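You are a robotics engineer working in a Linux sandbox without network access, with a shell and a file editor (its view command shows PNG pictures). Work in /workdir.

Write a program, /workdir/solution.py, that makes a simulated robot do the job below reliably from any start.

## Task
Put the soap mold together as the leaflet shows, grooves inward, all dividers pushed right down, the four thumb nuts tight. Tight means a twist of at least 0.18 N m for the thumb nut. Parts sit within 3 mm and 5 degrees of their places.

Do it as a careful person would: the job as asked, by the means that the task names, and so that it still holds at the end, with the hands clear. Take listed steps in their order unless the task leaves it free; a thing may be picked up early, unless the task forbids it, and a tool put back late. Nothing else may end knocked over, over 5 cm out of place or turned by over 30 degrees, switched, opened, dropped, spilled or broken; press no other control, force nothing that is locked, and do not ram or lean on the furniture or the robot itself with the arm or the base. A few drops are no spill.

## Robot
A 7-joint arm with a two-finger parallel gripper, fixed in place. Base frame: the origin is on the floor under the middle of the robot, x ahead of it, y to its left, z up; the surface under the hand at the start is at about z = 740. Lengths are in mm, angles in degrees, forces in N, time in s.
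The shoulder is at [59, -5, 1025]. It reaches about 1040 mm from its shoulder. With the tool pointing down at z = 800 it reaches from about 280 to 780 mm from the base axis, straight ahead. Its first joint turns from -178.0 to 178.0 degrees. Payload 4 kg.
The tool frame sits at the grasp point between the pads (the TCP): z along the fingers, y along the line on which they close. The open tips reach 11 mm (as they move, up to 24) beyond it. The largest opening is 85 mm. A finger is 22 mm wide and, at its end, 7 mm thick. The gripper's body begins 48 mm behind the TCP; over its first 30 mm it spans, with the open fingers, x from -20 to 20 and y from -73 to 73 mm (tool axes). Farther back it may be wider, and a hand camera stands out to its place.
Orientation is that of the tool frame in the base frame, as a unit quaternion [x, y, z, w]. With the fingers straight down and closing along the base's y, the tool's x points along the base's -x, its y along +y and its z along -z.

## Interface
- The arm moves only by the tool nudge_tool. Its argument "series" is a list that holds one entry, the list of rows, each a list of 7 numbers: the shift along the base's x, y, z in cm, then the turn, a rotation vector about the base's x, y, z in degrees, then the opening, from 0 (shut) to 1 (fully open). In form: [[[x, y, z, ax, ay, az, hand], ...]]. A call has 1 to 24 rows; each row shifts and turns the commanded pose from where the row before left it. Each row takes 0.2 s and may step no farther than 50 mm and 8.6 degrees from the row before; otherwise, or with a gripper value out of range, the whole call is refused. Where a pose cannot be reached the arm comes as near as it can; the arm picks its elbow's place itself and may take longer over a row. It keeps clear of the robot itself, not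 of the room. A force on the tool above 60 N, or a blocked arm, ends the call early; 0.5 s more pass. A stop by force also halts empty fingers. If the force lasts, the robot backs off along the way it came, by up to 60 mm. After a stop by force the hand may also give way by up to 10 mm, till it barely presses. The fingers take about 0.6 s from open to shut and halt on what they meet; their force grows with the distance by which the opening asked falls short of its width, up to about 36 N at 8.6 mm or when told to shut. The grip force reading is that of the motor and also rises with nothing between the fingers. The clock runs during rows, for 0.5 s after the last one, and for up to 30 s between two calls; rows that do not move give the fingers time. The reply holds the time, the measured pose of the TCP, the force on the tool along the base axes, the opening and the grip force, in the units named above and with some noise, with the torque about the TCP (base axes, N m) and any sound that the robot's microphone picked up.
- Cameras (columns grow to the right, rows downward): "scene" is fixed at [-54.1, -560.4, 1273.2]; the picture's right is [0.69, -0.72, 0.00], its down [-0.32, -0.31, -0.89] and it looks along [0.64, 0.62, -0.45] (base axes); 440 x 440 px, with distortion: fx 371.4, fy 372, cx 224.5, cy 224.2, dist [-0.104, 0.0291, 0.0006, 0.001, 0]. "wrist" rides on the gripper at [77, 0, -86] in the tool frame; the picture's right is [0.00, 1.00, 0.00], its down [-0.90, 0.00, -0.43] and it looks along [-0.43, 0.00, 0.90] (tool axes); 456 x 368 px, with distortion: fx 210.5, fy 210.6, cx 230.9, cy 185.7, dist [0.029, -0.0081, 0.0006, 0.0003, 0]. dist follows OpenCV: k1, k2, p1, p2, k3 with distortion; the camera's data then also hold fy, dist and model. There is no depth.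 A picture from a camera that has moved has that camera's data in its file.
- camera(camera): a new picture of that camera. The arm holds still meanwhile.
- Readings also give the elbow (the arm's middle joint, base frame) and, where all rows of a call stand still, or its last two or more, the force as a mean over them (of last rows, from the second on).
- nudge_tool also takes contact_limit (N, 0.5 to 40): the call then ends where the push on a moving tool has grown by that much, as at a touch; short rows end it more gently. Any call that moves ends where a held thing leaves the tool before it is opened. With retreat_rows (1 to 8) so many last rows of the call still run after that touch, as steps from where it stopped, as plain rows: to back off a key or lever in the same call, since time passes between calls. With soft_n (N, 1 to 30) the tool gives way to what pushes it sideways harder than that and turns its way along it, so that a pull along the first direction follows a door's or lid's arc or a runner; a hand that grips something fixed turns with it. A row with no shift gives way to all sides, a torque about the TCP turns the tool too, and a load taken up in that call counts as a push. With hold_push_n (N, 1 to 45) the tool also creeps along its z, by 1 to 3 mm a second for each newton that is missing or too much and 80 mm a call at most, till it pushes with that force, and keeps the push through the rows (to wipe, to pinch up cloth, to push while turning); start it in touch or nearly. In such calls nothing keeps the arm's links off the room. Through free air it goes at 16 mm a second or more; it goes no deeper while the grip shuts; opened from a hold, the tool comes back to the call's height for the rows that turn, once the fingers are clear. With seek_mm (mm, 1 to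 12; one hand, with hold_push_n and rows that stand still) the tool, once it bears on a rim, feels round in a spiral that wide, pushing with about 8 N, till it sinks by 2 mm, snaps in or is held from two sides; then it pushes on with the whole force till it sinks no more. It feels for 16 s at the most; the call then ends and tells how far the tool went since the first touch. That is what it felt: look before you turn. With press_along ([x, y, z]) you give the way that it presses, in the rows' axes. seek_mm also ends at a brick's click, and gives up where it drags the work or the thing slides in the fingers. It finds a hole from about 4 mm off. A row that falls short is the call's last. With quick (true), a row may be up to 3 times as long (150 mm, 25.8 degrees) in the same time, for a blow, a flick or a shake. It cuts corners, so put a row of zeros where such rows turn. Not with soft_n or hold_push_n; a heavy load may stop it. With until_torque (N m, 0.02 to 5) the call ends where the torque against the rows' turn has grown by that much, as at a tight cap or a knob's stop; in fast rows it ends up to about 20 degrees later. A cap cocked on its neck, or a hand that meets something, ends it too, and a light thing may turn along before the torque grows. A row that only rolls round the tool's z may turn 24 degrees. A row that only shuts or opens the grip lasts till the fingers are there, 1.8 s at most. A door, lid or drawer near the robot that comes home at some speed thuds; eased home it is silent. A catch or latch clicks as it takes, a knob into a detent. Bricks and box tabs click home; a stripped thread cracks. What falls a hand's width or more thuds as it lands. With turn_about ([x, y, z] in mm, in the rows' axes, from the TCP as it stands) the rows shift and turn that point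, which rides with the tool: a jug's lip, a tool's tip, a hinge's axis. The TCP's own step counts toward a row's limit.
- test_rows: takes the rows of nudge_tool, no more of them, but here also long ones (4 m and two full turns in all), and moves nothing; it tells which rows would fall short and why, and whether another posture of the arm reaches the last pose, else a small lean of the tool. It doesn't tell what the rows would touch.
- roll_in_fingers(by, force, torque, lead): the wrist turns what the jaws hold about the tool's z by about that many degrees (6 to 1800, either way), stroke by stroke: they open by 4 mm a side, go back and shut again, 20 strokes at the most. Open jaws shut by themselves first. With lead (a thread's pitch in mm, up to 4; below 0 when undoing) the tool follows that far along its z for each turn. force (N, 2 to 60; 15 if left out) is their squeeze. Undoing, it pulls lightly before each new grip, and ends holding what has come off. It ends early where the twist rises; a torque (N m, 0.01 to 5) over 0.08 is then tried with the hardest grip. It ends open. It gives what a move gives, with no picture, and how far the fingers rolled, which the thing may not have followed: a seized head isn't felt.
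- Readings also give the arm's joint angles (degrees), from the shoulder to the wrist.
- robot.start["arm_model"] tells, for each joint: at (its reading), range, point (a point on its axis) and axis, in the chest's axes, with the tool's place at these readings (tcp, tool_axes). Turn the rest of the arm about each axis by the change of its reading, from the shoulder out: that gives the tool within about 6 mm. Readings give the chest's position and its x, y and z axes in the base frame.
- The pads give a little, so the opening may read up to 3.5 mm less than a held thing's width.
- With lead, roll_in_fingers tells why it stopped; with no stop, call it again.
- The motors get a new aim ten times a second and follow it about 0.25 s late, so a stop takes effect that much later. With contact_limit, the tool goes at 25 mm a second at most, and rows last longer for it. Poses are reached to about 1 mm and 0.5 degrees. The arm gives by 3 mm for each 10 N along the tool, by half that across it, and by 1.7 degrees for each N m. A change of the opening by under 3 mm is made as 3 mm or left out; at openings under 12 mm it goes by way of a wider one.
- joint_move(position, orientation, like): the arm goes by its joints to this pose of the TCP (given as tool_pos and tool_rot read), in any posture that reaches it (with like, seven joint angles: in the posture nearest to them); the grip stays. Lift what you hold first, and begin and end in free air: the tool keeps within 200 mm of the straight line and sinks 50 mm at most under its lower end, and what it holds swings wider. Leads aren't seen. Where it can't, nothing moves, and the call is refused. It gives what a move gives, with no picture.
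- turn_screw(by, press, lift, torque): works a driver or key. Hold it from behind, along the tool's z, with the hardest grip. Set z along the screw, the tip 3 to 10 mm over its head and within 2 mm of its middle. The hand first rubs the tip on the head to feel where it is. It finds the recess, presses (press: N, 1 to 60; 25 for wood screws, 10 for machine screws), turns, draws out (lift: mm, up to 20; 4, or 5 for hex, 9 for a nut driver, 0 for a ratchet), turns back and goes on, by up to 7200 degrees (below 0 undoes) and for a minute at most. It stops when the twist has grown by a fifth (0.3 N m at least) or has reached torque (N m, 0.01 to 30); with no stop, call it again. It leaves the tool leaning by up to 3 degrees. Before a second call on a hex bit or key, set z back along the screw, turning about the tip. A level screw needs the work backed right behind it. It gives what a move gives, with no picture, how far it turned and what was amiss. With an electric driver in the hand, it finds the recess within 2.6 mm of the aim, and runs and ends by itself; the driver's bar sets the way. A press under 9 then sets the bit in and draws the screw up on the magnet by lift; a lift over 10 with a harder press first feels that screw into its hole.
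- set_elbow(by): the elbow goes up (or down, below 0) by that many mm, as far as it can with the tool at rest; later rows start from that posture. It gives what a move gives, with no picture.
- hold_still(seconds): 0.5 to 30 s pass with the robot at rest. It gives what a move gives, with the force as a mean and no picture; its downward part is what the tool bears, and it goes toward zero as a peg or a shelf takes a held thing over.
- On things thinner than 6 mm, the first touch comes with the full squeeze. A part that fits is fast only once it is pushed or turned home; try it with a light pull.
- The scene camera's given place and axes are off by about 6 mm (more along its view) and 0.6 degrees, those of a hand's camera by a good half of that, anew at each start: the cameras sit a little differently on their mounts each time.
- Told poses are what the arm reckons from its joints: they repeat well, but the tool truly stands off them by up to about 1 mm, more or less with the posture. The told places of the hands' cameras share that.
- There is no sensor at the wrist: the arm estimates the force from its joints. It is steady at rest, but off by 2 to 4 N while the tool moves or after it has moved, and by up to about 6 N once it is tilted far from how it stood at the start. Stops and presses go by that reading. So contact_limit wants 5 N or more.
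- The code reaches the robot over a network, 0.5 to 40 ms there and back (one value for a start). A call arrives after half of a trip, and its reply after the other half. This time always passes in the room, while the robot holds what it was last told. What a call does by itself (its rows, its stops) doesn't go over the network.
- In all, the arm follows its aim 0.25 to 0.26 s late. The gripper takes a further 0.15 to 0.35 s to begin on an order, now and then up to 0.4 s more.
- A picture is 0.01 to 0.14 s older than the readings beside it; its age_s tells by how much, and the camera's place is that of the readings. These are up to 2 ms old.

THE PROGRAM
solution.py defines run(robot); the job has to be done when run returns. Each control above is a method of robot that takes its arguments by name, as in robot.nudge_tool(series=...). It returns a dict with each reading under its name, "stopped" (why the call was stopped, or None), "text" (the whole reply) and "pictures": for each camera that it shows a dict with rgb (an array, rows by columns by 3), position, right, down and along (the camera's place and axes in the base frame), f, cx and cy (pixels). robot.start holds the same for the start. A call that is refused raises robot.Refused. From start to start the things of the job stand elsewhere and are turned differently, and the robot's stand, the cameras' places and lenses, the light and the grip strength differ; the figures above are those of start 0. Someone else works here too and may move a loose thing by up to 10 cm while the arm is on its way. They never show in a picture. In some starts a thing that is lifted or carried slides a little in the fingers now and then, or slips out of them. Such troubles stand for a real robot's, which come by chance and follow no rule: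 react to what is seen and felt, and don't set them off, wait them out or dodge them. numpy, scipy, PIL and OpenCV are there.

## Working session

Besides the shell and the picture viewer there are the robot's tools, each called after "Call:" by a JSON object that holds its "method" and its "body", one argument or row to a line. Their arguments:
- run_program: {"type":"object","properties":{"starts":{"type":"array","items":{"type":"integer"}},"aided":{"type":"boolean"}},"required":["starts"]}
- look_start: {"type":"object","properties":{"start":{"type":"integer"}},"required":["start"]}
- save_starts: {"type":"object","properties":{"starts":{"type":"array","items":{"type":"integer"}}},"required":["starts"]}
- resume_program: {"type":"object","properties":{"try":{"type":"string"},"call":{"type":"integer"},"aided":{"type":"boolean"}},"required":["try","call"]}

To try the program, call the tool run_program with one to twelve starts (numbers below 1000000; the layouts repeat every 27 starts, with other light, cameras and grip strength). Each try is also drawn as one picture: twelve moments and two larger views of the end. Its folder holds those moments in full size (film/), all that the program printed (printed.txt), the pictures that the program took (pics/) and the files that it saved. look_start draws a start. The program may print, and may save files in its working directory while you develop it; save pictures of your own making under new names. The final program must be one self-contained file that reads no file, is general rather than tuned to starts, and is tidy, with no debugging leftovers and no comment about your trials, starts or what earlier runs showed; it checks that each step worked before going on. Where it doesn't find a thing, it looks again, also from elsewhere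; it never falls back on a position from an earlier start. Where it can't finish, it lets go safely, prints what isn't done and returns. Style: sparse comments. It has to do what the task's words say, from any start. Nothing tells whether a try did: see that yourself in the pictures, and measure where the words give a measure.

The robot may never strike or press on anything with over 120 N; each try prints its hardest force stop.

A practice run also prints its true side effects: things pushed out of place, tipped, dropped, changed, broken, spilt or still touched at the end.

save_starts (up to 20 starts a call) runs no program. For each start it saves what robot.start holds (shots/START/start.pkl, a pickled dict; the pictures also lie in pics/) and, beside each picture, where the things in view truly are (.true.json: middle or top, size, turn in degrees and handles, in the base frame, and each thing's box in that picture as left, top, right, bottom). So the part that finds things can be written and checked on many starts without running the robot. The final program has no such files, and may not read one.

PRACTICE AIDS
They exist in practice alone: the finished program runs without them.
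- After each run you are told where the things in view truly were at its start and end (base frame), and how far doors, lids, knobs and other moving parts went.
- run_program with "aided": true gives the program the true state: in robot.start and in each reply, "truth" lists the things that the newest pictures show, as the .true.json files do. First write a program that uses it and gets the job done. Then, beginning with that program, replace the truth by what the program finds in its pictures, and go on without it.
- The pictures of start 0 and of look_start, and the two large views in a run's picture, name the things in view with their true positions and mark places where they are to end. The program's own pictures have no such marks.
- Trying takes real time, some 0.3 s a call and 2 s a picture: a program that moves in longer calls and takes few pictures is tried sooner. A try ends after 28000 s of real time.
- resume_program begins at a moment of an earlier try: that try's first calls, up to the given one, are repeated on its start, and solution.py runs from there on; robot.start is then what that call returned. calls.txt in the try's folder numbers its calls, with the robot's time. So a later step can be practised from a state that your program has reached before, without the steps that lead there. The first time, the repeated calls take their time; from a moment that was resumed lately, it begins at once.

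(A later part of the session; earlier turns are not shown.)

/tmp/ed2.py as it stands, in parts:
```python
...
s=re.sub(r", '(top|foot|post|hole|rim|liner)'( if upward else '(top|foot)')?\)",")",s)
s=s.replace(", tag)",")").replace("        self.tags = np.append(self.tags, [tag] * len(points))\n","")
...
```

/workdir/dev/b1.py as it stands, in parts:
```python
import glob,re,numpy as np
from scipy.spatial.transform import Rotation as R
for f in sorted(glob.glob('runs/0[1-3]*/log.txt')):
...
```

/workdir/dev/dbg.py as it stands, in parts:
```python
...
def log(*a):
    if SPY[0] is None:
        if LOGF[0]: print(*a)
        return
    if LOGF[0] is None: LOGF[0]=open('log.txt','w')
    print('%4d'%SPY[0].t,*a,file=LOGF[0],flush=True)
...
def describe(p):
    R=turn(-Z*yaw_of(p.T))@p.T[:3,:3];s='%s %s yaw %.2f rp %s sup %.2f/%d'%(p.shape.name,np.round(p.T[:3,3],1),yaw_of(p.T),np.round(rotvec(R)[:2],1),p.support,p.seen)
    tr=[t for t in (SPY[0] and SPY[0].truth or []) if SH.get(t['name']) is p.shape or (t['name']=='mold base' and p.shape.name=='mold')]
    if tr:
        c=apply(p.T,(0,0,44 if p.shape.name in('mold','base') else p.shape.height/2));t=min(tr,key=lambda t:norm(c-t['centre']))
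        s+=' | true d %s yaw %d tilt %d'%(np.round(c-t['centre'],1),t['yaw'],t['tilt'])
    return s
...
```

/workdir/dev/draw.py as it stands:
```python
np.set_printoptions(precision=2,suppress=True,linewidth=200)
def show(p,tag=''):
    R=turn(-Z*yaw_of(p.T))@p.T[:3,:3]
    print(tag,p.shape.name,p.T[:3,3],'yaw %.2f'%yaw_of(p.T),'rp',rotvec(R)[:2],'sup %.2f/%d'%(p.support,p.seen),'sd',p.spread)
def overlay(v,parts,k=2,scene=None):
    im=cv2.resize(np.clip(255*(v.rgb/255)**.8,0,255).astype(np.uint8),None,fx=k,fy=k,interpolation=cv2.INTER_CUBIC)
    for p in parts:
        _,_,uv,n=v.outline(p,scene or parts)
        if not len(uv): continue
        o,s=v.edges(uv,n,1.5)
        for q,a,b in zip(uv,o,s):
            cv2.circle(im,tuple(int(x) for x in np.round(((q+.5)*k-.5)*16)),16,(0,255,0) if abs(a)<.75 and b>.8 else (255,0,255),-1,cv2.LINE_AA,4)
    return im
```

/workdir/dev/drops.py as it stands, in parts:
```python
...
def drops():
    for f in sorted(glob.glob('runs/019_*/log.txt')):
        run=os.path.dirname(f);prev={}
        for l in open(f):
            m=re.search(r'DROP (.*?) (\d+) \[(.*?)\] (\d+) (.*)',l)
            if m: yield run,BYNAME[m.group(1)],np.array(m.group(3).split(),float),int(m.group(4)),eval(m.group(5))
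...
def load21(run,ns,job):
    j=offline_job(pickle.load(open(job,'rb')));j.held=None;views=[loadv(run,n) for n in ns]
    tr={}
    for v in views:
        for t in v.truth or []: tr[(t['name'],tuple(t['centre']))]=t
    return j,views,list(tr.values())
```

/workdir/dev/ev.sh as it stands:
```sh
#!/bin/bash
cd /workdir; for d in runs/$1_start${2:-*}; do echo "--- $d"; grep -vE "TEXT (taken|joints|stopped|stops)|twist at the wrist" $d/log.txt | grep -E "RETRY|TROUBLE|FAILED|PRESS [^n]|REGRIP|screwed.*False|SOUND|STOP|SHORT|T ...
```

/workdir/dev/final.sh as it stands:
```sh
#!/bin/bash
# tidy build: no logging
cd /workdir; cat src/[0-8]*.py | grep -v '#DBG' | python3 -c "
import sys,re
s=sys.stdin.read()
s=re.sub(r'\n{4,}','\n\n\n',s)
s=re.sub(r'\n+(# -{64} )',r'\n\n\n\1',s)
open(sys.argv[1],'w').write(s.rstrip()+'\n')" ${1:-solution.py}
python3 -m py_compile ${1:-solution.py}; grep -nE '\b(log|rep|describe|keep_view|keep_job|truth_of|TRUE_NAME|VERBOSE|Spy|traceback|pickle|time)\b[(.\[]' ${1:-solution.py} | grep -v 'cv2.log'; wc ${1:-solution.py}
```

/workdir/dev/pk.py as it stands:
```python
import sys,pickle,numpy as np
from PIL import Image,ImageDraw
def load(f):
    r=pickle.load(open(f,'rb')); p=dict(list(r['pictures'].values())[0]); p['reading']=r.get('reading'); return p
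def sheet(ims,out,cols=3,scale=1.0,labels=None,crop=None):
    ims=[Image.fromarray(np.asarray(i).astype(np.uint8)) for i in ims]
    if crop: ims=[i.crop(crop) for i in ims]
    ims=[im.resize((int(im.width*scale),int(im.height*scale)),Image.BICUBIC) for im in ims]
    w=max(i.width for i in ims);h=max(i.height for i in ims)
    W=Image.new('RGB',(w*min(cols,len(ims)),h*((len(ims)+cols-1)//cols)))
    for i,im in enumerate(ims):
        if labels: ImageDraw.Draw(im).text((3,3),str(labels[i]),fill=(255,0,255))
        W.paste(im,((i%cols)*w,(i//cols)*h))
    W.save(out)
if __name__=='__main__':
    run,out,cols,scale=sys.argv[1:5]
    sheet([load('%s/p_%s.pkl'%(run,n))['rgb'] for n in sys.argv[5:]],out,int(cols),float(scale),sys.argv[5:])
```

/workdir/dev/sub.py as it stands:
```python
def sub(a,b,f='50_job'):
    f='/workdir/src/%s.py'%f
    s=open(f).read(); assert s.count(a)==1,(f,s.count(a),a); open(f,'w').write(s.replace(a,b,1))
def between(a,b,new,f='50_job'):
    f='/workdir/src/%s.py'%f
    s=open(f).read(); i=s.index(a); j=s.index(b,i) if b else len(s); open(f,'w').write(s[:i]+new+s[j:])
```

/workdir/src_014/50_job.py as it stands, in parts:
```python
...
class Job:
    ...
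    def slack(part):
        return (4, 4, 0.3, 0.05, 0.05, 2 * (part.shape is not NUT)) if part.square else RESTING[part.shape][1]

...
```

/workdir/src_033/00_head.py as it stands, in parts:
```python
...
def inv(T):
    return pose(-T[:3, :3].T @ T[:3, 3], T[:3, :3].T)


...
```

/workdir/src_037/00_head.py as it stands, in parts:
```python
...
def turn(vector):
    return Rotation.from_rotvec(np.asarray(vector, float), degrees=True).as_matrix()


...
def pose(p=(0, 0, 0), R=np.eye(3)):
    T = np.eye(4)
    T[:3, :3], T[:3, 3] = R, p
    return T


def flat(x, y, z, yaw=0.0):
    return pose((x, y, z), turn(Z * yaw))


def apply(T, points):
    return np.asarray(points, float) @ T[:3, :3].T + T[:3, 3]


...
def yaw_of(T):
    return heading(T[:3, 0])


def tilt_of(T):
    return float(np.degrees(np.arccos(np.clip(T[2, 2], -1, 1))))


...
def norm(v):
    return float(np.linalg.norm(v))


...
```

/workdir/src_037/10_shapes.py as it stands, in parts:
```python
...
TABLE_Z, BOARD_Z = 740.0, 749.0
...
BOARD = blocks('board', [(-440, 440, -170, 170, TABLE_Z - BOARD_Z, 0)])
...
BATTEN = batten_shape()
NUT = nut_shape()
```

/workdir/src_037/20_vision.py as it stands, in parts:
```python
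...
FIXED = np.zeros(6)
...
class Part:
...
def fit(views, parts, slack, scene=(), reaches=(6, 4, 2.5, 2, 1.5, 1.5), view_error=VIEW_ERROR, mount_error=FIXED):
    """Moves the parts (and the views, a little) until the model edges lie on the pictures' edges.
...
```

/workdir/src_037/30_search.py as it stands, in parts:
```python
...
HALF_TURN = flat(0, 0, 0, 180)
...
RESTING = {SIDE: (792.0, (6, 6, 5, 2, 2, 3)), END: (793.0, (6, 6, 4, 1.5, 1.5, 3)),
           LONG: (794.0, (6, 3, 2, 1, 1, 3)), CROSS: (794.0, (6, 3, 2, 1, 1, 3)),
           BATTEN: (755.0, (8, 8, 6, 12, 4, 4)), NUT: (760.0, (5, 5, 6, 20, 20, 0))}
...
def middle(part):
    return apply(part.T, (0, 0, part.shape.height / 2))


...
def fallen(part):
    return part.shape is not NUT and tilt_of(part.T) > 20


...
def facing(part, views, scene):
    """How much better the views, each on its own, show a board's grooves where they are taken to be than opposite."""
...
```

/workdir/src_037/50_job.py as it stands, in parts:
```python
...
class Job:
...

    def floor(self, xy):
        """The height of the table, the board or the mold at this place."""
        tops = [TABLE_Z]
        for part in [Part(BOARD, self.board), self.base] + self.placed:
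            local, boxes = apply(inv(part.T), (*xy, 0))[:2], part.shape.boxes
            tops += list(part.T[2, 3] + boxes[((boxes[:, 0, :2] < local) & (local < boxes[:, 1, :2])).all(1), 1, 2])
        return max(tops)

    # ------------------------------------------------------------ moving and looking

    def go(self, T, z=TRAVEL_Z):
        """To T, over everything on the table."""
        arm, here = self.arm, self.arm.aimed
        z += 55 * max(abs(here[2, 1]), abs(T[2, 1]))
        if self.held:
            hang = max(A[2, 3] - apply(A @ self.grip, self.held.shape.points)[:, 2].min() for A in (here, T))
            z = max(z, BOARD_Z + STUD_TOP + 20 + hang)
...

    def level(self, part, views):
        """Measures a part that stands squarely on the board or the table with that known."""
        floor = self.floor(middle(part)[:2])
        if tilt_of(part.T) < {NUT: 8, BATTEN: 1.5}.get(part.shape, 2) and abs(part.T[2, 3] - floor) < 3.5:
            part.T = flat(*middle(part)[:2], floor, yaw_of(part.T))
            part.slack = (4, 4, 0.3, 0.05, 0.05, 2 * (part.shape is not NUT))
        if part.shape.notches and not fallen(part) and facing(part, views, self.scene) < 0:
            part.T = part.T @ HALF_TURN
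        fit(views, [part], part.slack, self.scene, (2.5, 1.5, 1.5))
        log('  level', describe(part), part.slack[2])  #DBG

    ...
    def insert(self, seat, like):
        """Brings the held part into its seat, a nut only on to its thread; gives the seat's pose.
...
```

```bash
cd /workdir && N=60 W=140 dev/ev.sh 037 506; cat dev/env.py; grep -n "def load_job" -A22 dev/dbg.py; ls runs/037_start508 | grep job | tr '\n' ' '; sed -n 1,40p dev/drops.py
```

```text
--- runs/037_start506
 120 DRAG [ -0. -90. -0.]
 124 READY nut [541.1 251.7 749. ] yaw 15.00 rp [ 0. -0.] sup 0.96/83 | true d [1.1 0.7 0.5] yaw -90 tilt 0 (array([ 0. , 0. , 25.53, 180. ,
 147 READY nut [524.7 207.6 749. ] yaw 0.00 rp [0. 0.] sup 0.98/90 | true d [0.7 0.6 0.5] yaw 106 tilt 0 (array([ -0. , 0. , 25.53, 180. , 0
 171 READY nut [499.1 76.5 749. ] yaw 0.00 rp [0. 0.] sup 0.92/88 | true d [1.1 0.5 0.5] yaw -153 tilt 0 (array([ -0. , 0. , 25.53, 180. , 0
 194 READY nut [486.9 152.4 742.8] yaw 1.07 rp [ 0. -17.8] sup 0.89/93 | true d [1.6 0.4 1. ] yaw -12 tilt 16 (array([ 1.97, 0. , 27.91, 179
 471 PRESS long divider [0.94 0.84]
 488 INJECT long divider 7 16
 488 RETRY injected 
 502 DROPPED [576.52 56.74 878.61] long divider [640.5 -31.5 787.1] yaw 38.82 rp [-73.2 -16. ] sup 0.87/519 | true d [1.4 0.1 0. ] yaw 39 ti
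 536 READY long divider [640.6 -31.3 787.2] yaw 38.88 rp [-73.2 -16.1] sup 0.84/255 | true d [1.4 0.3 0.1] yaw 39 tilt 75 (array([ -31. , -1
 563 READY long divider [533.2 205.9 814. ] yaw 31.02 rp [-90.1 0. ] sup 0.89/295 | true d [ 0.6 0.2 -0. ] yaw 31 tilt 90 (array([ -35. , -9
 725 INJECT cross divider 7 13
 725 RETRY injected 
 736 DROPPED [625.48 151.09 879.05] cross divider [618.8 -43. 767.6] yaw 10.10 rp [-93. -0.6] sup 0.82/371 | true d [ 0.9 1.2 -0.6] yaw 10 t
 762 READY cross divider [619.2 -44. 764.6] yaw 9.88 rp [-84.9 -0.6] sup 0.85/227 | true d [ 1.3 0.1 -0.3] yaw 10 tilt 85 None False
 762 DRAG [-25. -0. -0.]
 770 READY nut [526.3 346.4 749.1] yaw 45.00 rp [ 0. -0.] sup 0.97/89 | true d [1.3 0.4 0.6] yaw 147 tilt 0 (array([ 0. , 0. , 25.53, 180. ,
 793 READY nut [585.9 347. 749.1] yaw 0.00 rp [ 0. -0.] sup 0.98/88 | true d [0.9 1. 0.6] yaw -63 tilt 0 (array([ 0. , 0. , 25.53, 180. , -0
 854 READY cross divider [618.9 -40.7 766.5] yaw 16.29 rp [-90.6 -2.7] sup 0.92/335 | true d [ 1.6 -0.1 -0.7] yaw 16 tilt 90 (array([-20.33,
 902 READY cross divider [537.7 225.7 814. ] yaw 28.98 rp [-90. 0.] sup 0.86/241 | true d [0.8 0.3 0. ] yaw 29 tilt 90 (array([ -50. , -9.18
 995 DRAG [ -0. -16. -0.]
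1141 INJECT batten 13 17
1141 RETRY injected 
1154 DROPPED [606.83 226.88 889.97]
1307 RETRY the batten is not where it was 
1477 FAILED 'centre': [606.0, 227.0, 838.0], 'yaw': -91.0, 'tilt': 1, 'foot_top_z': [831.0, 844.0]} mine [606.7 226.68 838.53]
1505 PRESS batten [10.39 5.39]
1505 RETRY the batten is not right down 
1642 FAILED 'centre': [605.0, 228.0, 839.0], 'yaw': -91.0, 'tilt': 1, 'foot_top_z': [833.0, 844.0]} mine [607.34 227.54 837.68]
1671 PRESS batten [11.11 5.11]
1671 RETRY the batten is not right down 
1743 MISGRIP
1838 FAILED 'centre': [649.0, 227.0, 840.0], 'yaw': -91.0, 'tilt': 1, 'foot_top_z': [835.0, 846.0]} mine [604.94 227.95 838.04]
1869 PRESS batten [10.87 4.17]
1869 RETRY the batten is not right down 
1891 RETRY the batten is not where it was 
import glob,sys,os,json
os.chdir('/workdir');sys.path.insert(0,'dev')
for f in sorted(glob.glob(''+os.environ.get('SRC','src')+'/[0-8]*.py'))+['dev/dbg.py','dev/draw.py']: exec(compile(open(f).read(),f,'exec'))
from pk import sheet
from PIL import Image
BYNAME={s.name:s for s in (BASE,SIDE,END,LONG,CROSS,BATTEN,NUT)}
def loadv(run,n,mount=None):
    d=pickle.load(open('%s/v%03d.pkl'%(run,n),'rb'))
    v=View(dict(rgb=cv2.imdecode(d['jpg'],1),f=d['focal'][0],fy=d['focal'][1],cx=d['centre'][0],cy=d['centre'][1],dist=d['dist']),d['hand'],85,d['mount'] if mount is None else mount)
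    v.gripper.boxes=d['gripper'];v.carried=[Part(BYNAME[k],T) for k,T in d['carried']];v.soft*=d.get('white',1);v.truth=d['truth'];return v
57:def load_job(j,d):
58-    def P(x):
59-        if x is None: return None
60-        p=Part(SHAPES[x[0]],np.array(x[1]));p.slack=x[2];return p
61-    j.board,j.base,j.held=d['board'],P(d['base']),P(d['held']);j.white,j.origin,j.full_grip=d['white'],d['origin'],d['full_grip'];j.grip=d['grip'];j.loose=[P(x) for x in d['loose']];j.surveys=1;j.span=d.get('span');j.homes={SHAPES[k]:v for k,v in d.get('homes',{}).items()}
62-    for s,x in zip(j.seats,d['seats']): s.part=P(x)
63-    j.arm.mount,j.arm.aimed,j.arm.asked=d['mount'],d['aimed'],d['asked'];SPY[0].calls=d['call']
64-TRUE_NAME={v:k for k,v in SH.items()}
65-VERBOSE=False
job_0_28.pkl job_10_1229.pkl job_1_70.pkl job_2_166.pkl job_3_201.pkl job_3_212.pkl job_4_261.pkl job_5_296.pkl job_6_359.pkl job_6_370.pkl job_6_413.pkl job_6_432.pkl job_6_657.pkl job_7_753.pkl job_7_763.pkl job_7_879.pkl job_8_999.pkl job_9_1068.pkl job_9_1079.pkl job_9_1100.pkl job_9_1135.pkl job_9_1154.pkl job_9_1173.pkl exec(open('/workdir/dev/env.py').read())
import re
class FakeRobot:
    def __init__(s): s.start=pickle.load(open('shots/0/start.pkl','rb'))
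def offline_job(d):
    j=Job(FakeRobot());SPY[0]=type('S',(),dict(calls=0,truth=None,t=0))();load_job(j,d);SPY[0]=None;return j
def drops():
    for f in sorted(glob.glob('runs/019_*/log.txt')):
        run=os.path.dirname(f);prev={}
        for l in open(f):
            m=re.search(r'DROP (.*?) (\d+) \[(.*?)\] (\d+) (.*)',l)
            if m: yield run,BYNAME[m.group(1)],np.array(m.group(3).split(),float),int(m.group(4)),eval(m.group(5))
def load_drop(run,n):
    j=offline_job(pickle.load(open('%s/job_drop%d.pkl'%(run,n),'rb')))
    return j,[loadv(run,n+k) for k in range(4)]
def drops21(pat='runs/02[1-9]_*/log.txt'):
    for f in sorted(glob.glob(pat)):
        run=os.path.dirname(f);vs=[];job=None
        for l in open(f):
            m=re.search(r'=== seat (\d+) (.*?) call (\d+)',l)
            if m: job='%s/job_%s_%s.pkl'%(run,m.group(1),m.group(3));shape=BYNAME[m.group(2)]
            m=re.search(r'view (\d+) call',l)
            if m: vs.append(int(m.group(1)))
            m=re.search(r'DROPPED \[(.*?)\]',l)
            if m: yield run,shape,np.array(m.group(1).split(),float),vs[-4:],job
def load21(run,ns,job):
    j=offline_job(pickle.load(open(job,'rb')));j.held=None;views=[loadv(run,n) for n in ns]
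    tr={}
    for v in views:
        for t in v.truth or []: tr[(t['name'],tuple(t['centre']))]=t
    return j,views,list(tr.values())
```

```bash
cd /workdir && awk '$1>=1130' runs/037_start506/log.txt | grep -vE "cand|track|base base|view|try|feel |LAG|roll|cinch" | sed -E "s/ +/ /g; s/\| true d/|/" | cut -c1-135 | head -120
```

```text
1130 above batten [725.4 620.1 746.5] yaw 56.73 rp [-3.1 3.5] sup 0.98/91 | [ 1.4 0.5 -0.5] yaw 147 tilt 4
1130 found batten [725.3 619.9 746.7] yaw 56.77 rp [-3.1 3.4] sup 0.90/459 | [ 1.2 0.3 -0.3] yaw 147 tilt 4
1135 gripped [715.9 608.6 773.4] err [-0.31 0.13 0.92] [ 0.14 0.05 -0.19] F [0.4, 1.8, 1.8] [-0.12, 0.19, -0.1] w 34.0 20.8 
1141 INJECT batten 13 17
1141 RETRY injected 
1141 === seat 9 batten call 692 [59.9, 31.7, 35.7, 112.3, 29.4, 7.9, -63.3]
1146 high -0.2/0.84 1.1/0.87 0.1/0.69 0.2/0.81 0.2/0.86 0.1/0.90 -0.3/0.86 -0.6/0.83 0.3/0.80
1154 fallen batten [487.7 142. 744.3] yaw 89.96 rp [-33.2 -0.3] sup 0.49/239 | [-131.1 -172. -45.5] yaw 126 tilt 38 0.30
1154 DROPPED [606.83 226.88 889.97]
1204 fallen batten [721. -87.2 768.3] yaw 89.63 rp [74.4 0.7] sup 0.47/386 | [117.8 235.8 17.6] yaw 148 tilt 4 0.47
1204 loose nut [526.3 466.1 749. ] yaw -0.08 rp [0. 0.2] sup 0.93/152 | [1.4 0.1 0.5] yaw -106 tilt 0
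1204 loose nut [ 525.6 -143.9 749. ] yaw -0.08 rp [ 0. -0.1] sup 0.94/154 | [0.6 0.1 0.5] yaw -156 tilt 0
1204 loose nut [526.3 376.1 749. ] yaw -0.08 rp [0. 0.] sup 0.97/153 | [2.3 0.1 0.5] yaw 102 tilt 0
1204 loose nut [596.2 376. 749. ] yaw -0.08 rp [0. 0.1] sup 0.96/154 | [1.3 1. 0.5] yaw -64 tilt 0
1204 loose batten [ 612.1 -318.3 748.8] yaw 57.81 rp [-7.2 -2.2] sup 0.58/331 | [3.5 4.9 1.8] yaw 148 tilt 4
1204 loose batten [721. -87.2 768.3] yaw 89.63 rp [74.4 0.7] sup 0.47/386 | [117.8 235.8 17.6] yaw 148 tilt 4
1238 near batten [720.6 -85.7 768.8] yaw 89.85 rp [72. 0.6] sup 0.33/326 | [117.4 237.3 18.3] yaw 148 tilt 4 1.0
1238 fallen batten [ 729. -135.5 745.3] yaw 91.70 rp [-6.1 -4. ] sup 0.41/305 | [120.4 187.1 -1.7] yaw 148 tilt 4 0.36
1238 slid batten [720.6 -85.7 768.8] yaw 89.85 rp [72. 0.6] sup 0.33/326 | [117.4 237.3 18.3] yaw 148 tilt 4
1260 near batten [721.1 -86.9 767.2] yaw 89.77 rp [71.8 0.6] sup 0.33/320 | [117.8 236.1 16.7] yaw 148 tilt 4 1.0
1260 fallen batten [ 727.7 -139.1 762.9] yaw 89.36 rp [54.3 1.6] sup 0.36/358 | [123.8 183.9 13.8] yaw 148 tilt 4 0.00
1260 slid batten [721.1 -86.9 767.2] yaw 89.77 rp [71.8 0.6] sup 0.33/320 | [117.8 236.1 16.7] yaw 148 tilt 4
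1282 near batten [719.4 -85.5 775. ] yaw 89.08 rp [73.4 2.3] sup 0.36/304 | [116.2 237.5 24.4] yaw 148 tilt 4 1.0
1282 fallen batten [ 607.5 -100.7 763. ] yaw 89.88 rp [-46.5 0.4] sup 0.41/326 | [ -4.1 222.4 14.4] yaw 148 tilt 4 0.36
1282 slid batten [719.4 -85.5 775. ] yaw 89.08 rp [73.4 2.3] sup 0.36/304 | [116.2 237.5 24.4] yaw 148 tilt 4
1307 near batten [720.7 -86.8 767.7] yaw 89.98 rp [71.8 -0.1] sup 0.34/327 | [117.4 236.2 17.3] yaw 148 tilt 4 1.0
1307 fallen batten [ 730.7 -112.8 740.6] yaw 89.97 rp [-6.7 0.1] sup 0.50/301 | [122.1 210.2 -6.5] yaw 148 tilt 4 0.45
1307 slid batten [720.7 -86.8 767.7] yaw 89.98 rp [71.8 -0.1] sup 0.34/327 | [117.4 236.2 17.3] yaw 148 tilt 4
1307 RETRY the batten is not where it was 
1307 === seat 9 batten call 740 [-27.0, 41.6, -25.0, 90.5, 29.8, 28.3, -17.5]
1335 high 1.5/0.71 1.3/0.85 0.1/0.72 0.3/0.84 0.0/0.91 0.1/0.85 -0.3/0.88 -0.7/0.89 0.2/0.85
1357 fallen batten [616.4 300.3 800.7] yaw 24.05 rp [-82.8 15.8] sup 0.40/472 | [-1.5 -9.1 7.2] yaw 126 tilt 38 0.00
1357 loose nut [526.3 466.1 749. ] yaw -0.08 rp [0. 0.2] sup 0.93/152 | [1.4 0.1 0.5] yaw -106 tilt 0
1357 loose nut [ 525.6 -143.9 749. ] yaw -0.08 rp [ 0. -0.1] sup 0.94/154 | [0.6 0.1 0.5] yaw -156 tilt 0
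1357 loose nut [526.3 376.1 749. ] yaw -0.08 rp [0. 0.] sup 0.97/153 | [2.3 0.1 0.5] yaw 102 tilt 0
1357 loose nut [596.2 376. 749. ] yaw -0.08 rp [0. 0.1] sup 0.96/154 | [1.3 1. 0.5] yaw -64 tilt 0
1357 loose batten [ 612.1 -318.3 748.8] yaw 57.81 rp [-7.2 -2.2] sup 0.58/331 | [3.5 4.9 1.8] yaw 148 tilt 4
1391 near batten [ 613.6 -318.2 745.3] yaw 57.84 rp [-6.6 -3.5] sup 0.54/300 | [ 4.9 4.9 -1.8] yaw 148 tilt 4 1.0
1391 level batten [ 608.9 -322.4 747.4] yaw 57.53 rp [ 3.4 -2.7] sup 0.96/378 | [1. 0.3 0.4] yaw 148 tilt 4 6
1391 plan [ 0. 0. 22.84 0. 0. 180. ] 50.0
1398 above batten [ 608.4 -323.1 748.2] yaw 57.73 rp [ 3.3 -2.9] sup 0.92/136 | [ 0.6 -0.5 1.2] yaw 148 tilt 4
1398 found batten [ 608.7 -322.7 747.9] yaw 57.67 rp [ 3.2 -3. ] sup 0.93/514 | [ 0.8 -0.1 0.8] yaw 148 tilt 4
1403 gripped [ 608.8 -325.3 770.4] err [-0.32 -0.87 -0.23] [ 0.09 0.06 -0.21] F [0.9, -0.7, -0.3] [0.1, 0.01, 0.03] w 34.0 20.4 
1409 in hand 0.85 0.85 [-1.09 -0.32 -0.41 0. -1.82 0.1 ]
1409 true {'name': 'clamp batten', 'centre': [606.0, 227.0, 838.0], 'size': [34.0, 204.0, 10.0], 'yaw': -91.0, 'tilt': 1, 'foot_top_z':
1409 stayed mold [605.2 162.9 749. ] yaw -91.11 rp [-0. -0.] sup 0.78/478 | [ 1.3 -0.1 0. ] yaw -91 tilt 0 moved [ 0.16 0.17 0.01 -0.02
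1413 settle [ 0.47 -0.15 -0.52 -0.11 -0.28 0.03] slid 0.4 F [0.3 1.1 9.6]
1428 step 13.0 rock 0 lag [1.36 0.25] F [ 0.4 -1.1 2.5]
1477 FAILED {'name': 'clamp batten', 'centre': [606.0, 227.0, 838.0], 'size': [34.0, 204.0, 10.0], 'yaw': -91.0, 'tilt': 1, 'foot_top_z
1491 high 1.7/0.72 1.1/0.85 -0.1/0.72 0.3/0.80 -0.1/0.94 -0.1/0.90 0.1/0.85 -0.3/0.92 0.3/0.75 0.4/0.29
1505 PRESS batten [10.39 5.39]
1505 RETRY the batten is not right down 
1505 === seat 9 batten call 825 [16.0, 63.4, -35.1, 38.7, 31.0, 83.9, -13.5]
1511 high 0.3/0.86 0.8/0.84 -0.0/0.64 0.3/0.82 -0.2/0.89 -0.0/0.92 -0.2/0.85 -0.2/0.89 0.1/0.87
1529 fallen batten [ 722.4 -160. 767.2] yaw 88.20 rp [42. 4.6] sup 0.42/431 | [ 118.7 -452.8 -55.1] yaw -91 tilt 6 0.42
1529 loose nut [526.3 466.1 749. ] yaw -0.08 rp [0. 0.2] sup 0.93/152 | [1.4 0.1 0.5] yaw -106 tilt 0
1529 loose nut [ 525.6 -143.9 749. ] yaw -0.08 rp [ 0. -0.1] sup 0.94/154 | [ 0.6 -0.9 0.5] yaw -156 tilt 0
1529 loose nut [526.3 376.1 749. ] yaw -0.08 rp [0. 0.] sup 0.97/153 | [2.3 0.1 0.5] yaw 102 tilt 0
1529 loose nut [596.2 376. 749. ] yaw -0.08 rp [0. 0.1] sup 0.96/154 | [0.3 1. 0.5] yaw -64 tilt 0
1529 loose batten [608.1 293. 811.7] yaw -1.68 rp [-0.2 0.4] sup 0.29/190 | [ 1.1 -0. -9.3] yaw -91 tilt 6
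1564 near batten [608.7 292.5 816. ] yaw -0.99 rp [-3. 2.4] sup 0.60/279 | [ 1.9 -0.2 -5. ] yaw -91 tilt 6 1.0
1564 slid batten [608.7 292.5 816. ] yaw -0.99 rp [-3. 2.4] sup 0.60/279 | [ 1.9 -0.2 -5. ] yaw -91 tilt 6
1564 level batten [609. 292.2 817.9] yaw -1.05 rp [-3.2 3.8] sup 0.62/278 | [ 2.4 -0.6 -3.1] yaw -91 tilt 6 6
1564 plan [ 0. 0. 24.34 0. 0. 0. ] 50.0
1567 above batten [608.1 292.3 818.2] yaw -0.78 rp [-3.1 3.8] sup 0.54/136 | [ 1.5 -0.4 -2.8] yaw -91 tilt 6
1567 found batten [608.6 292.5 819.4] yaw -0.98 rp [-3.1 4.2] sup 0.60/415 | [ 2. -0.3 -1.6] yaw -91 tilt 6
1572 gripped [610.7 293.8 842.6] err [ 0.3 0.06 -1.05] [-0.04 0.14 0.06] F [2.1, 0.3, 0.1] [-0.08, 0.18, -0.11] w 34.0 20.9 
1576 in hand 0.87 0.87 [-0.85 0.23 1.73 -0.07 1.42 -0.05]
1576 true {'name': 'clamp batten', 'centre': [605.0, 228.0, 839.0], 'size': [34.0, 204.0, 10.0], 'yaw': -91.0, 'tilt': 1, 'foot_top_z':
1576 stayed mold [605.4 162.7 749. ] yaw -90.90 rp [ 0. -0.] sup 0.77/543 | [ 1.4 -0.3 -0. ] yaw -91 tilt 0 moved [ 0.43 -0.32 0.01 0. 
1580 settle [-0.77 -0.45 1.51 -0.11 0.14 -0.16] slid -2.5 F [-2.8 -1.5 9.6]
1594 step 13.0 rock 0 lag [0.33 1.07] F [ 1.4 -0.8 3.3]
1642 FAILED {'name': 'clamp batten', 'centre': [605.0, 228.0, 839.0], 'size': [34.0, 204.0, 10.0], 'yaw': -91.0, 'tilt': 1, 'foot_top_z
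1656 high 1.3/0.74 1.5/0.84 0.1/0.78 0.2/0.81 -0.1/0.88 0.2/0.91 -0.0/0.88 -0.3/0.90 0.2/0.81 0.2/0.29
1671 PRESS batten [11.11 5.11]
1671 RETRY the batten is not right down 
1671 === seat 9 batten call 907 [15.4, 64.4, -39.5, 37.9, 35.3, 85.3, -14.9]
1677 high -0.0/0.83 0.7/0.84 -0.0/0.80 0.1/0.83 0.4/0.88 -0.1/0.87 -0.1/0.89 -0.4/0.88 0.1/0.79
1697 fallen batten [562.2 293.4 824.1] yaw 179.06 rp [ 4.1 -4.2] sup 0.50/471 | [-44.4 1.7 4. ] yaw -90 tilt 7 0.47
1697 loose nut [526.3 466.1 749. ] yaw -0.08 rp [0. 0.2] sup 0.93/152 | [1.4 0.1 0.5] yaw -106 tilt 0
1697 loose nut [ 525.6 -143.9 749. ] yaw -0.08 rp [ 0. -0.1] sup 0.94/154 | [ 0.6 -0.9 0.5] yaw -156 tilt 0
1697 loose nut [526.3 376.1 749. ] yaw -0.08 rp [0. 0.] sup 0.97/153 | [2.3 0.1 0.5] yaw 102 tilt 0
1697 loose nut [596.2 376. 749. ] yaw -0.08 rp [0. 0.1] sup 0.96/154 | [1.3 1. 0.5] yaw -64 tilt 0
1697 loose batten [608.1 293.1 811.3] yaw -1.47 rp [-0. 0.5] sup 0.29/177 | [ 1.2 1.1 -8.7] yaw -90 tilt 7
1697 loose batten [562.2 293.4 824.1] yaw 179.06 rp [ 4.1 -4.2] sup 0.50/471 | [-44.4 1.7 4. ] yaw -90 tilt 7
1731 near batten [562.8 293.5 822.9] yaw 179.00 rp [ 4.6 -3.4] sup 0.53/231 | [-43.9 1.8 2.9] yaw -90 tilt 7 1.0
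1731 slid batten [562.8 293.5 822.9] yaw 179.00 rp [ 4.6 -3.4] sup 0.53/231 | [-43.9 1.8 2.9] yaw -90 tilt 7
1731 level batten [562.7 293.4 822. ] yaw 179.04 rp [ 5.2 -3.2] sup 0.53/230 | [-44. 1.8 2. ] yaw -90 tilt 7 6
1731 plan [ 0. 0. 24.34 0. 0. 180. ] 50.0
1734 above batten [561.9 292.9 821.5] yaw 178.92 rp [ 5.2 -3.2] sup 0.50/136 | [-44.8 1.3 1.5] yaw -90 tilt 7
1734 found batten [562.5 293. 821.3] yaw 178.94 rp [ 4.6 -3.6] sup 0.51/366 | [-44.2 1.4 1.3] yaw -90 tilt 7
1739 gripped [564.5 294.8 847.2] err [ 0.47 -0.1 1.7 ] [-0.09 -0.19 0.01] F [2.8, 0.4, 1.5] [-0.21, 0.34, 0.09] w 34.0 21.0 
1743 in hand 0.42 0.79 [-40.06 -0.51 2.47 0.07 2.3 0.26]
1743 MISGRIP
1743 true {'name': 'clamp batten', 'centre': [649.0, 227.0, 840.0], 'size': [34.0, 204.0, 10.0], 'yaw': -91.0, 'tilt': 1, 'foot_top_z':
1743 stayed mold [604.7 162.9 749. ] yaw -90.91 rp [-0.1 -0. ] sup 0.83/479 | [ 0.8 -0.1 -0. ] yaw -91 tilt 0 moved [-0.09 -0.16 0.01 -
1748 settle [ 0.71 0.69 1.12 0.33 -0.5 0.24] slid -0.6 F [-2.5 0.7 11. ]
1780 step 13.0 rock 0 lag [ 1.35 -1.93] F [-3.4 0.2 1. ]
1838 FAILED {'name': 'clamp batten', 'centre': [649.0, 227.0, 840.0], 'size': [34.0, 204.0, 10.0], 'yaw': -91.0, 'tilt': 1, 'foot_top_z
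1853 high 0.4/0.83 1.5/0.84 0.2/0.71 0.3/0.82 -0.0/0.90 0.4/0.87 -0.1/0.88 -0.4/0.85 0.3/0.84 0.6/0.30
1869 PRESS batten [10.87 4.17]
1869 RETRY the batten is not right down 
1869 === seat 9 batten call 998 [14.6, 64.2, -40.1, 39.1, 35.3, 84.3, -15.1]
1875 high 0.2/0.80 0.4/0.85 0.1/0.77 0.3/0.83 0.0/0.89 0.4/0.87 0.2/0.86 -0.2/0.86 0.4/0.79
1880 near batten [608.6 292.9 817.9] yaw -1.22 rp [10. 4.1] sup 0.63/200 | [ 0.9 0.1 -0.2] yaw -91 tilt 4 1.0
1880 slid batten [608.6 292.9 817.9] yaw -1.22 rp [10. 4.1] sup 0.63/200 | [ 0.9 0.1 -0.2] yaw -91 tilt 4
1884 near batten [608.6 293. 817.3] yaw -1.12 rp [9.5 4.6] sup 0.59/204 | [ 1. 0.1 -0.8] yaw -91 tilt 4 1.0
1884 slid batten [608.6 293. 817.3] yaw -1.12 rp [9.5 4.6] sup 0.59/204 | [ 1. 0.1 -0.8] yaw -91 tilt 4
1887 near batten [608.6 292.3 818.1] yaw -1.12 rp [-0.3 3.6] sup 0.90/230 | [0.9 0.3 0.1] yaw -91 tilt 4 1.0
1891 near batten [608.5 293. 817.4] yaw -1.20 rp [8.4 4.3] sup 0.63/198 | [ 0.9 0.3 -0.6] yaw -91 tilt 4 1.0
1891 slid batten [608.5 293. 817.4] yaw -1.20 rp [8.4 4.3] sup 0.63/198 | [ 0.9 0.3 -0.6] yaw -91 tilt 4
1891 RETRY the batten is not where it was 
1891 === seat 9 batten call 1020 [15.8, 39.5, -29.7, 96.9, 53.2, 33.8, -61.2]
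1897 high 2.1/0.68 0.0/0.90 0.0/0.72 0.6/0.82 -0.1/0.95 0.3/0.89 0.4/0.88 -0.2/0.82 0.7/0.77
1916 fallen batten [592.2 372. 781.7] yaw 56.71 rp [ 2.4 16.1] sup 0.65/389 | [0.1 0. 1.5] yaw 146 tilt 18 0.00
1916 loose nut [526.3 466.1 749. ] yaw -0.08 rp [0. 0.2] sup 0.93/152 | [1.4 0.1 0.5] yaw -106 tilt 0
1916 loose nut [ 525.6 -143.9 749. ] yaw -0.08 rp [ 0. -0.1] sup 0.94/154 | [-0.4 0.1 0.5] yaw -156 tilt 0
1916 loose nut [526.3 376.1 749. ] yaw -0.08 rp [0. 0.] sup 0.97/153 | [1.3 0.1 0.5] yaw 102 tilt 0
1916 loose nut [596.2 376. 749. ] yaw -0.08 rp [0. 0.1] sup 0.96/154 | [0.3 1. 0.5] yaw -64 tilt 0
1916 loose batten [608.3 292.6 812.2] yaw -0.76 rp [-0. -0.2] sup 0.30/176 | [ 0.3 0.6 -5.8] yaw -91 tilt 4
```

```bash
cd /workdir && dev/final.sh && cat dev/sub.py && python3 - <<'E'
exec(open('dev/sub.py').read())
between('    def floor(self, xy):','    # ------------------------------------------------------------ moving and looking','''    def floor(self, xy):
        """The height of the table, the board or the mold at these places."""
        top = TABLE_Z
        for part in [Part(BOARD, self.board), self.base] + self.placed:
            local, boxes = apply(inv(part.T), np.insert(xy, 2, 0, -1))[..., None, :2], part.shape.boxes
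            over = ((boxes[:, 0, :2] < local) & (local < boxes[:, 1, :2])).all(-1)
            top = np.maximum(top, (over * (part.T[2, 3] + boxes[:, 1, 2])).max(-1))
        return top

''','50_job')
sub('''    def level(self, part, views):
        """Measures a part that stands squarely on the board or the table with that known."""
        floor = self.floor(middle(part)[:2])
        if tilt_of(part.T) < {NUT: 8, BATTEN: 1.5}.get(part.shape, 2) and abs(part.T[2, 3] - floor) < 3.5:
''','''    def rested(self, batten, views, aside):
        """A batten fitted as it would rest on what is under it, if it lay this much farther to its side."""
        sole = np.array(list(product(np.linspace(-101, 101, 35), np.linspace(-16, 16, 17), [0])))
        scene = [p for p in self.scene if p is not batten]
        for reaches in ((6, 4, 2.5), (4, 2.5), (2.5, 1.5, 1.5)):
            T = flat(*middle(batten)[:2], 0, yaw_of(batten.T))
            floor = self.floor(apply(T, sole + Y * aside)[:, :2])
            pitch, roll, z = linprog(Z, -(sole + Z), -floor, bounds=(None, None)).x
            batten = Part(BATTEN, T @ pose(Z * z, turn(np.degrees([roll, -pitch, 0]))))
            batten.slack = (4, 4, 0.4, 0.5, 0.2, 2)
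            fit(views, [batten], batten.slack, scene, reaches)
        return batten

    def level(self, part, views):
        """Measures a part that stands squarely on the board or the table, or a batten at rest, with that known."""
        floor = self.floor(middle(part)[:2])
        if part.shape is BATTEN:
            rested = max((self.rested(part, views, aside) for aside in (0, -3, 3)), key=lambda p: p.support)
            if rested.support > part.support - 0.1:
                part.T, part.slack = rested.T, rested.slack
        elif tilt_of(part.T) < (8 if part.shape is NUT else 2) and abs(part.T[2, 3] - floor) < 3.5:
''','50_job')
sub('from scipy.spatial.transform','from scipy.optimize import linprog\nfrom scipy.spatial.transform','00_head')
E
cat > dev/b2.py <<'E'
exec(open('/workdir/dev/drops.py').read())
k,m=int(sys.argv[1]),int(sys.argv[2])
def cases():
    for f in sorted(glob.glob('runs/02[0-3]_*/log.txt')+glob.glob('runs/03[3-9]_*/log.txt')+glob.glob('runs/031_start39/log.txt')):
        run=os.path.dirname(f);vs=[];job=None;near=None
        for l in open(f):
            x=re.search(r'=== seat (\d+) (.*?) call (\d+)',l)
            if x: job='%s/job_%s_%s.pkl'%(run,x.group(1),x.group(3))
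            x=re.search(r'view (\d+) call',l)
            if x: vs.append(int(x.group(1)))
            x=re.search(r'(near|slid|level) batten \[(.*?)\] yaw (\S+) rp \[(.*?)\] sup ([\d.]+)',l)
            if x:
                rec=(np.array(x.group(2).split(),float),float(x.group(3)),np.array(x.group(4).split(),float),float(x.group(5)))
                if x.group(1)=='level': yield run,job,vs[-2:],near,rec
                else: near=rec
def mk(rec):
    p=Part(BATTEN,flat(*rec[0],rec[1])@pose((0,0,0),turn(Y*rec[2][1])@turn(X*rec[2][0])));p.support=rec[3];p.slack=RESTING[BATTEN][1];return p
for i,(run,job,ns,near,old) in enumerate(cases()):
    if i%m!=k: continue
    try: j,views,tr=load21(run,ns,job)
    except Exception as e: continue
    p=mk(near);o=mk(old)
    j.loose=[q for q in j.loose if not (q.shape is BATTEN and norm(middle(q)-middle(p))<110)]+[p]
    sups=[j.rested(p,views,a).support for a in (0,-3,3)]
    j.level(p,views)
    t=min([t for t in tr if 'batten' in t['name']] or [dict(centre=[0,0,0],tilt=-1)],key=lambda t:norm(middle(p)-t['centre']))
    print(run[5:],ns[0],'old z %+.1f tilt %.0f s %.2f | new z %+.1f tilt %.0f s %.2f | true %d'%(middle(o)[2]-t['centre'][2],tilt_of(o.T),o.support,middle(p)[2]-t['centre'][2],tilt_of(p.T),p.support,t['tilt']),'free %.2f'%near[3],np.round(sups,2),flush=True)
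E
(OMP_NUM_THREADS=1 python3 dev/b2.py 0 2 > /tmp/b0.txt 2>&1 &  OMP_NUM_THREADS=1 python3 dev/b2.py 1 2 > /tmp/b1.txt 2>&1; wait); cat /tmp/b0.txt /tmp/b1.txt | sort | grep -vE "old z [+-]0\.[0-9] tilt 0 .* new z [+-]0\.[0-9] tilt 0 .* true 0"; cat /tmp/b[01].txt | wc -l
```

```text
416:# log(green / red), log(blue / green), least and greatest brightness
697:            lights = [np.log(view.colours(apply(rival.T, notch), scene) + 5).mean(1) for notch in part.shape.notches]
  2074  13492 102174 solution.py
def sub(a,b,f='50_job'):
    f='/workdir/src/%s.py'%f
    s=open(f).read(); assert s.count(a)==1,(f,s.count(a),a); open(f,'w').write(s.replace(a,b,1))
def between(a,b,new,f='50_job'):
    f='/workdir/src/%s.py'%f
    s=open(f).read(); i=s.index(a); j=s.index(b,i) if b else len(s); open(f,'w').write(s[:i]+new+s[j:])
031_start39 105 old z +754.1 tilt 0 s 0.81 | new z +754.0 tilt 0 s 0.88 | true -1 free 0.79 [0.88 0.88 0.88]
031_start39 94 old z +752.2 tilt 4 s 0.68 | new z +750.7 tilt 20 s 0.77 | true -1 free 0.68 [0.76 0.75 0.77]
031_start39 99 old z +744.9 tilt 0 s 0.81 | new z +745.0 tilt 0 s 0.79 | true -1 free 0.69 [0.81 0.8  0.79]
033_start500 125 old z -0.8 tilt 1 s 0.88 | new z -1.6 tilt 2 s 0.44 | true 0 free 0.87 [0.5  0.51 0.52]
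033_start504 103 old z +1.3 tilt 5 s 0.97 | new z +0.3 tilt 5 s 0.97 | true 5 free 0.97 [0.97 0.97 0.96]
033_start504 112 old z +1.4 tilt 5 s 0.97 | new z +0.2 tilt 5 s 0.96 | true 5 free 0.97 [0.96 0.96 0.96]
033_start504 97 old z +0.9 tilt 6 s 0.97 | new z +0.2 tilt 6 s 0.97 | true 6 free 0.94 [0.97 0.97 0.97]
033_start505 108 old z +0.2 tilt 4 s 0.95 | new z -2.1 tilt 4 s 0.66 | true 5 free 0.96 [0.51 0.62 0.63]
033_start505 99 old z +0.9 tilt 4 s 0.92 | new z +0.2 tilt 4 s 0.91 | true 4 free 0.92 [0.91 0.91 0.91]
033_start506 179 old z -0.0 tilt 4 s 0.88 | new z -0.5 tilt 4 s 0.89 | true 4 free 0.86 [0.89 0.89 0.89]
033_start506 197 old z +0.4 tilt 2 s 0.96 | new z +0.2 tilt 1 s 0.96 | true 0 free 0.95 [0.96 0.96 0.96]
033_start507 128 old z +0.9 tilt 3 s 0.98 | new z -0.0 tilt 1 s 0.99 | true 0 free 0.39 [0.98 0.98 0.98]
033_start507 137 old z +0.4 tilt 1 s 0.88 | new z -0.3 tilt 0 s 0.91 | true 0 free 0.83 [0.9 0.9 0.9]
033_start509 131 old z +1.7 tilt 13 s 0.95 | new z +3.4 tilt 13 s 0.94 | true 12 free 0.94 [0.66 0.66 0.65]
034_start502 112 old z -0.1 tilt 4 s 0.87 | new z -0.5 tilt 4 s 0.85 | true 4 free 0.88 [0.85 0.85 0.84]
034_start502 115 old z +1.0 tilt 2 s 0.74 | new z +0.0 tilt 1 s 0.76 | true 0 free 0.64 [0.76 0.76 0.76]
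034_start502 124 old z -0.0 tilt 1 s 0.95 | new z +0.2 tilt 0 s 0.93 | true 0 free 0.96 [0.95 0.95 0.94]
037_start501 103 old z -0.0 tilt 6 s 0.86 | new z +0.1 tilt 7 s 0.85 | true 7 free 0.87 [0.86 0.85 0.85]
037_start501 108 old z +5.3 tilt 2 s 0.71 | new z +0.9 tilt 1 s 0.71 | true 0 free 0.71 [0.71 0.7  0.6 ]
037_start501 127 old z +0.2 tilt 5 s 0.84 | new z -1.0 tilt 6 s 0.78 | true 5 free 0.80 [0.61 0.64 0.65]
037_start506 142 old z -0.3 tilt 5 s 0.88 | new z -0.5 tilt 4 s 0.89 | true 4 free 0.88 [0.89 0.89 0.89]
037_start506 179 old z +0.4 tilt 4 s 0.96 | new z +0.2 tilt 4 s 0.63 | true 4 free 0.54 [0.65 0.65 0.63]
037_start506 196 old z -3.1 tilt 5 s 0.62 | new z -8.7 tilt 0 s 0.49 | true 6 free 0.60 [0.49 0.51 0.46]
037_start506 213 old z +2.0 tilt 6 s 0.53 | new z +4.0 tilt 6 s 0.26 | true 7 free 0.53 [0.27 0.29 0.28]
037_start506 240 old z +0.3 tilt 4 s 0.88 | new z -6.0 tilt 0 s 0.62 | true 4 free 0.58 [0.55 0.56 0.52]
037_start508 202 old z -0.6 tilt 6 s 0.93 | new z -0.1 tilt 6 s 0.98 | true 6 free 0.98 [0.99 0.98 0.98]
037_start508 207 old z +4.4 tilt 2 s 0.90 | new z +0.4 tilt 0 s 0.92 | true 0 free 0.83 [0.92 0.68 0.91]
037_start508 216 old z +2.2 tilt 6 s 0.88 | new z +0.4 tilt 0 s 0.85 | true 0 free 0.85 [0.85 0.64 0.84]
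037_start508 221 old z +5.4 tilt 4 s 0.65 | new z -0.0 tilt 0 s 0.98 | true 0 free 0.63 [0.98 0.98 0.98]
037_start508 226 old z -0.8 tilt 4 s 0.93 | new z +0.7 tilt 0 s 0.91 | true 0 free 0.93 [0.92 0.91 0.49]
037_start514 134 old z -0.3 tilt 7 s 0.93 | new z -0.4 tilt 8 s 0.93 | true 7 free 0.84 [0.94 0.93 0.92]
037_start514 145 old z +1.0 tilt 15 s 0.54 | new z -7.8 tilt 1 s 0.56 | true 32 free 0.52 [0.51 0.53 0.55]
44
```

```bash
cd /workdir && grep -n "def describe" -A8 dev/dbg.py; python3 - <<'E'
exec(open('dev/sub.py').read())
between('    def level(self, part, views):','    # ------------------------------------------------------------ picking and laying down','''    def level(self, part, views):
        """Measures a part that stands squarely on the board or the table, or a batten at rest, with that known."""
        floor = self.floor(middle(part)[:2])
        if part.shape is not BATTEN and tilt_of(part.T) < (8 if part.shape is NUT else 2) and abs(part.T[2, 3] - floor) < 3.5:
            part.T = flat(*middle(part)[:2], floor, yaw_of(part.T))
            part.slack = (4, 4, 0.3, 0.05, 0.05, 2 * (part.shape is not NUT))
        if part.shape.notches and not fallen(part) and facing(part, views, self.scene) < 0:
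            part.T = part.T @ HALF_TURN
        fit(views, [part], part.slack, self.scene, (2.5, 1.5, 1.5))
        if part.shape is BATTEN:
            rested = max((self.rested(part, views, aside) for aside in (0, -3, 3)), key=lambda p: p.support)
            if rested.support > max(0.68, part.support - 0.1):
                part.T, part.slack, part.support = rested.T, rested.slack, rested.support
        log('  level', describe(part), part.slack[2])  #DBG

''','50_job')
E
```

```text
31:def describe(p):
32-    R=turn(-Z*yaw_of(p.T))@p.T[:3,:3];s='%s %s yaw %.2f rp %s sup %.2f/%d'%(p.shape.name,np.round(p.T[:3,3],1),yaw_of(p.T),np.round(rotvec(R)[:2],1),p.support,p.seen)
33-    tr=[t for t in (SPY[0] and SPY[0].truth or []) if SH.get(t['name']) is p.shape or (t['name']=='mold base' and p.shape.name=='mold')]
34-    if tr:
35-        c=apply(p.T,(0,0,44 if p.shape.name in('mold','base') else p.shape.height/2));t=min(tr,key=lambda t:norm(c-t['centre']))
36-        s+=' | true d %s yaw %d tilt %d'%(np.round(c-t['centre'],1),t['yaw'],t['tilt'])
37-    return s
38-def show(p,tag=''): print(tag,describe(p))
39-def rep(a,tag,goal=None):
```

```bash
cd /workdir && python3 - <<'E'
exec(open('dev/sub.py').read())
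sub("fit(views, [batten], batten.slack, scene, reaches)","fit(views, [batten], batten.slack, scene, reaches, FIXED)")
E
(OMP_NUM_THREADS=1 python3 dev/b2.py 0 2 > /tmp/b0.txt 2>&1 &  OMP_NUM_THREADS=1 python3 dev/b2.py 1 2 > /tmp/b1.txt 2>&1; wait); cat /tmp/b0.txt /tmp/b1.txt | sort | grep -vE "new z [+-]0\.[0-6] tilt ([0-9]+) .* true \1 " ; grep -B12 -A3 "level batten" runs/033_start500/log.txt | sed -E "s/ +/ /g" | cut -c1-150 | sed -n 17,36p
```

```text
031_start39 105 old z +754.1 tilt 0 s 0.81 | new z +754.1 tilt 0 s 0.83 | true -1 free 0.79 [0.79 0.79 0.79]
031_start39 94 old z +752.2 tilt 4 s 0.68 | new z +752.1 tilt 4 s 0.68 | true -1 free 0.68 [0.68 0.68 0.69]
031_start39 99 old z +744.9 tilt 0 s 0.81 | new z +745.0 tilt 0 s 0.84 | true -1 free 0.69 [0.81 0.81 0.81]
033_start500 125 old z -0.8 tilt 1 s 0.88 | new z -0.8 tilt 1 s 0.88 | true 0 free 0.87 [0.36 0.36 0.36]
033_start504 103 old z +1.3 tilt 5 s 0.97 | new z +1.2 tilt 5 s 0.97 | true 5 free 0.97 [0.98 0.98 0.98]
033_start504 112 old z +1.4 tilt 5 s 0.97 | new z +1.2 tilt 5 s 0.96 | true 5 free 0.97 [0.97 0.97 0.97]
033_start504 97 old z +0.9 tilt 6 s 0.97 | new z +0.9 tilt 6 s 0.97 | true 6 free 0.94 [0.89 0.89 0.9 ]
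033_start505 108 old z +0.2 tilt 4 s 0.95 | new z +0.2 tilt 4 s 0.95 | true 5 free 0.96 [0.61 0.61 0.61]
033_start505 99 old z +0.9 tilt 4 s 0.92 | new z +0.7 tilt 4 s 0.92 | true 4 free 0.92 [0.92 0.92 0.92]
033_start506 197 old z +0.4 tilt 2 s 0.96 | new z +0.4 tilt 1 s 0.97 | true 0 free 0.95 [0.96 0.96 0.96]
033_start507 128 old z +0.9 tilt 3 s 0.98 | new z +0.5 tilt 1 s 0.98 | true 0 free 0.39 [0.98 0.98 0.98]
033_start509 116 old z +0.7 tilt 0 s 0.90 | new z +1.0 tilt 0 s 0.91 | true 0 free 0.88 [0.84 0.84 0.84]
033_start509 122 old z +0.5 tilt 0 s 0.97 | new z +0.8 tilt 0 s 0.97 | true 0 free 0.98 [0.97 0.7  0.97]
033_start509 131 old z +1.7 tilt 13 s 0.95 | new z +1.7 tilt 13 s 0.95 | true 12 free 0.94 [0.66 0.65 0.65]
034_start503 111 old z +0.6 tilt 0 s 0.94 | new z +1.0 tilt 0 s 0.94 | true 0 free 0.94 [0.95 0.95 0.95]
034_start503 120 old z +0.6 tilt 0 s 0.92 | new z +0.9 tilt 0 s 0.93 | true 0 free 0.92 [0.88 0.88 0.88]
037_start501 108 old z +5.3 tilt 2 s 0.71 | new z +0.5 tilt 1 s 0.90 | true 0 free 0.71 [0.73 0.73 0.62]
037_start501 113 old z +0.0 tilt 0 s 0.90 | new z +4.7 tilt 9 s 0.61 | true 0 free 0.57 [0.48 0.48 0.38]
037_start506 179 old z +0.4 tilt 4 s 0.96 | new z -0.5 tilt 7 s 0.55 | true 4 free 0.54 [0.66 0.66 0.65]
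037_start506 196 old z -3.1 tilt 5 s 0.62 | new z -3.1 tilt 5 s 0.62 | true 6 free 0.60 [0.4 0.4 0.4]
037_start506 213 old z +2.0 tilt 6 s 0.53 | new z +2.0 tilt 6 s 0.52 | true 7 free 0.53 [0.28 0.28 0.28]
037_start514 145 old z +1.0 tilt 15 s 0.54 | new z +1.5 tilt 15 s 0.57 | true 32 free 0.52 [0.53 0.54 0.53]
--
1064 view 124 call 658
1064 cand batten [577.1 366.6 749. ] yaw 7.39 rp [ 3.7 -0.3] sup 0.37/654 | true d [ 0.1 7.2 -14.1] yaw -83 tilt 0
1064 cand batten [553.4 357.4 760.4] yaw 8.11 rp [1.8 1.3] sup 0.42/589 | true d [-23.4 -1.7 -2.6] yaw -83 tilt 0
1064 cand batten [592.4 362.5 760.1] yaw 7.75 rp [0.6 0.7] sup 0.41/308 | true d [15.4 3.5 -2.9] yaw -83 tilt 0
1064 cand batten [627.1 372.1 750.2] yaw 7.31 rp [9.7 1.7] sup 0.27/280 | true d [ 50.4 12.3 -12.9] yaw -83 tilt 0
1064 cand batten [513.9 358.2 746.2] yaw 10.11 rp [-1.4 -1.7] sup 0.17/178 | true d [-63.3 -0.7 -16.8] yaw -83 tilt 0
1064 fallen batten [577.6 359.5 761.8] yaw 7.62 rp [0.7 0.5] sup 0.84/630 | true d [ 0.6 0.5 -1.2] yaw -83 tilt 0 0.84
1064 DROPPED [589.7 220.6 915. ] batten [577.6 359.5 761.8] yaw 7.62 rp [0.7 0.5] sup 0.84/630 | true d [ 0.6 0.5 -1.2] yaw -83 tilt 0
1094 view 125 call 660
1096 view 126 call 662
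1096 near batten [577.3 359.3 762.4] yaw 7.41 rp [-0.6 0.3] sup 0.87/288 | true d [ 0.3 0.3 -0.6] yaw -83 tilt 0
1096 slid batten [577.3 359.3 762.4] yaw 7.41 rp [-0.6 0.3] sup 0.87/288 | true d [ 0.3 0.3 -0.6] yaw -83 tilt 0
1096 level batten [577.2 359.3 762.2] yaw 7.41 rp [-0.8 0. ] sup 0.88/288 | true d [ 0.2 0.4 -0.8] yaw -83 tilt 0 6
1096 plan [ 0. 0. 22.84 0. 0. 0. ] 50.0
1100 view 127 call 664
1100 above batten [577.4 359.3 762.4] yaw 7.15 rp [-0.7 0.3] sup 0.84/136 | true d [ 0.4 0.4 -0.6] yaw -83 tilt 0
```

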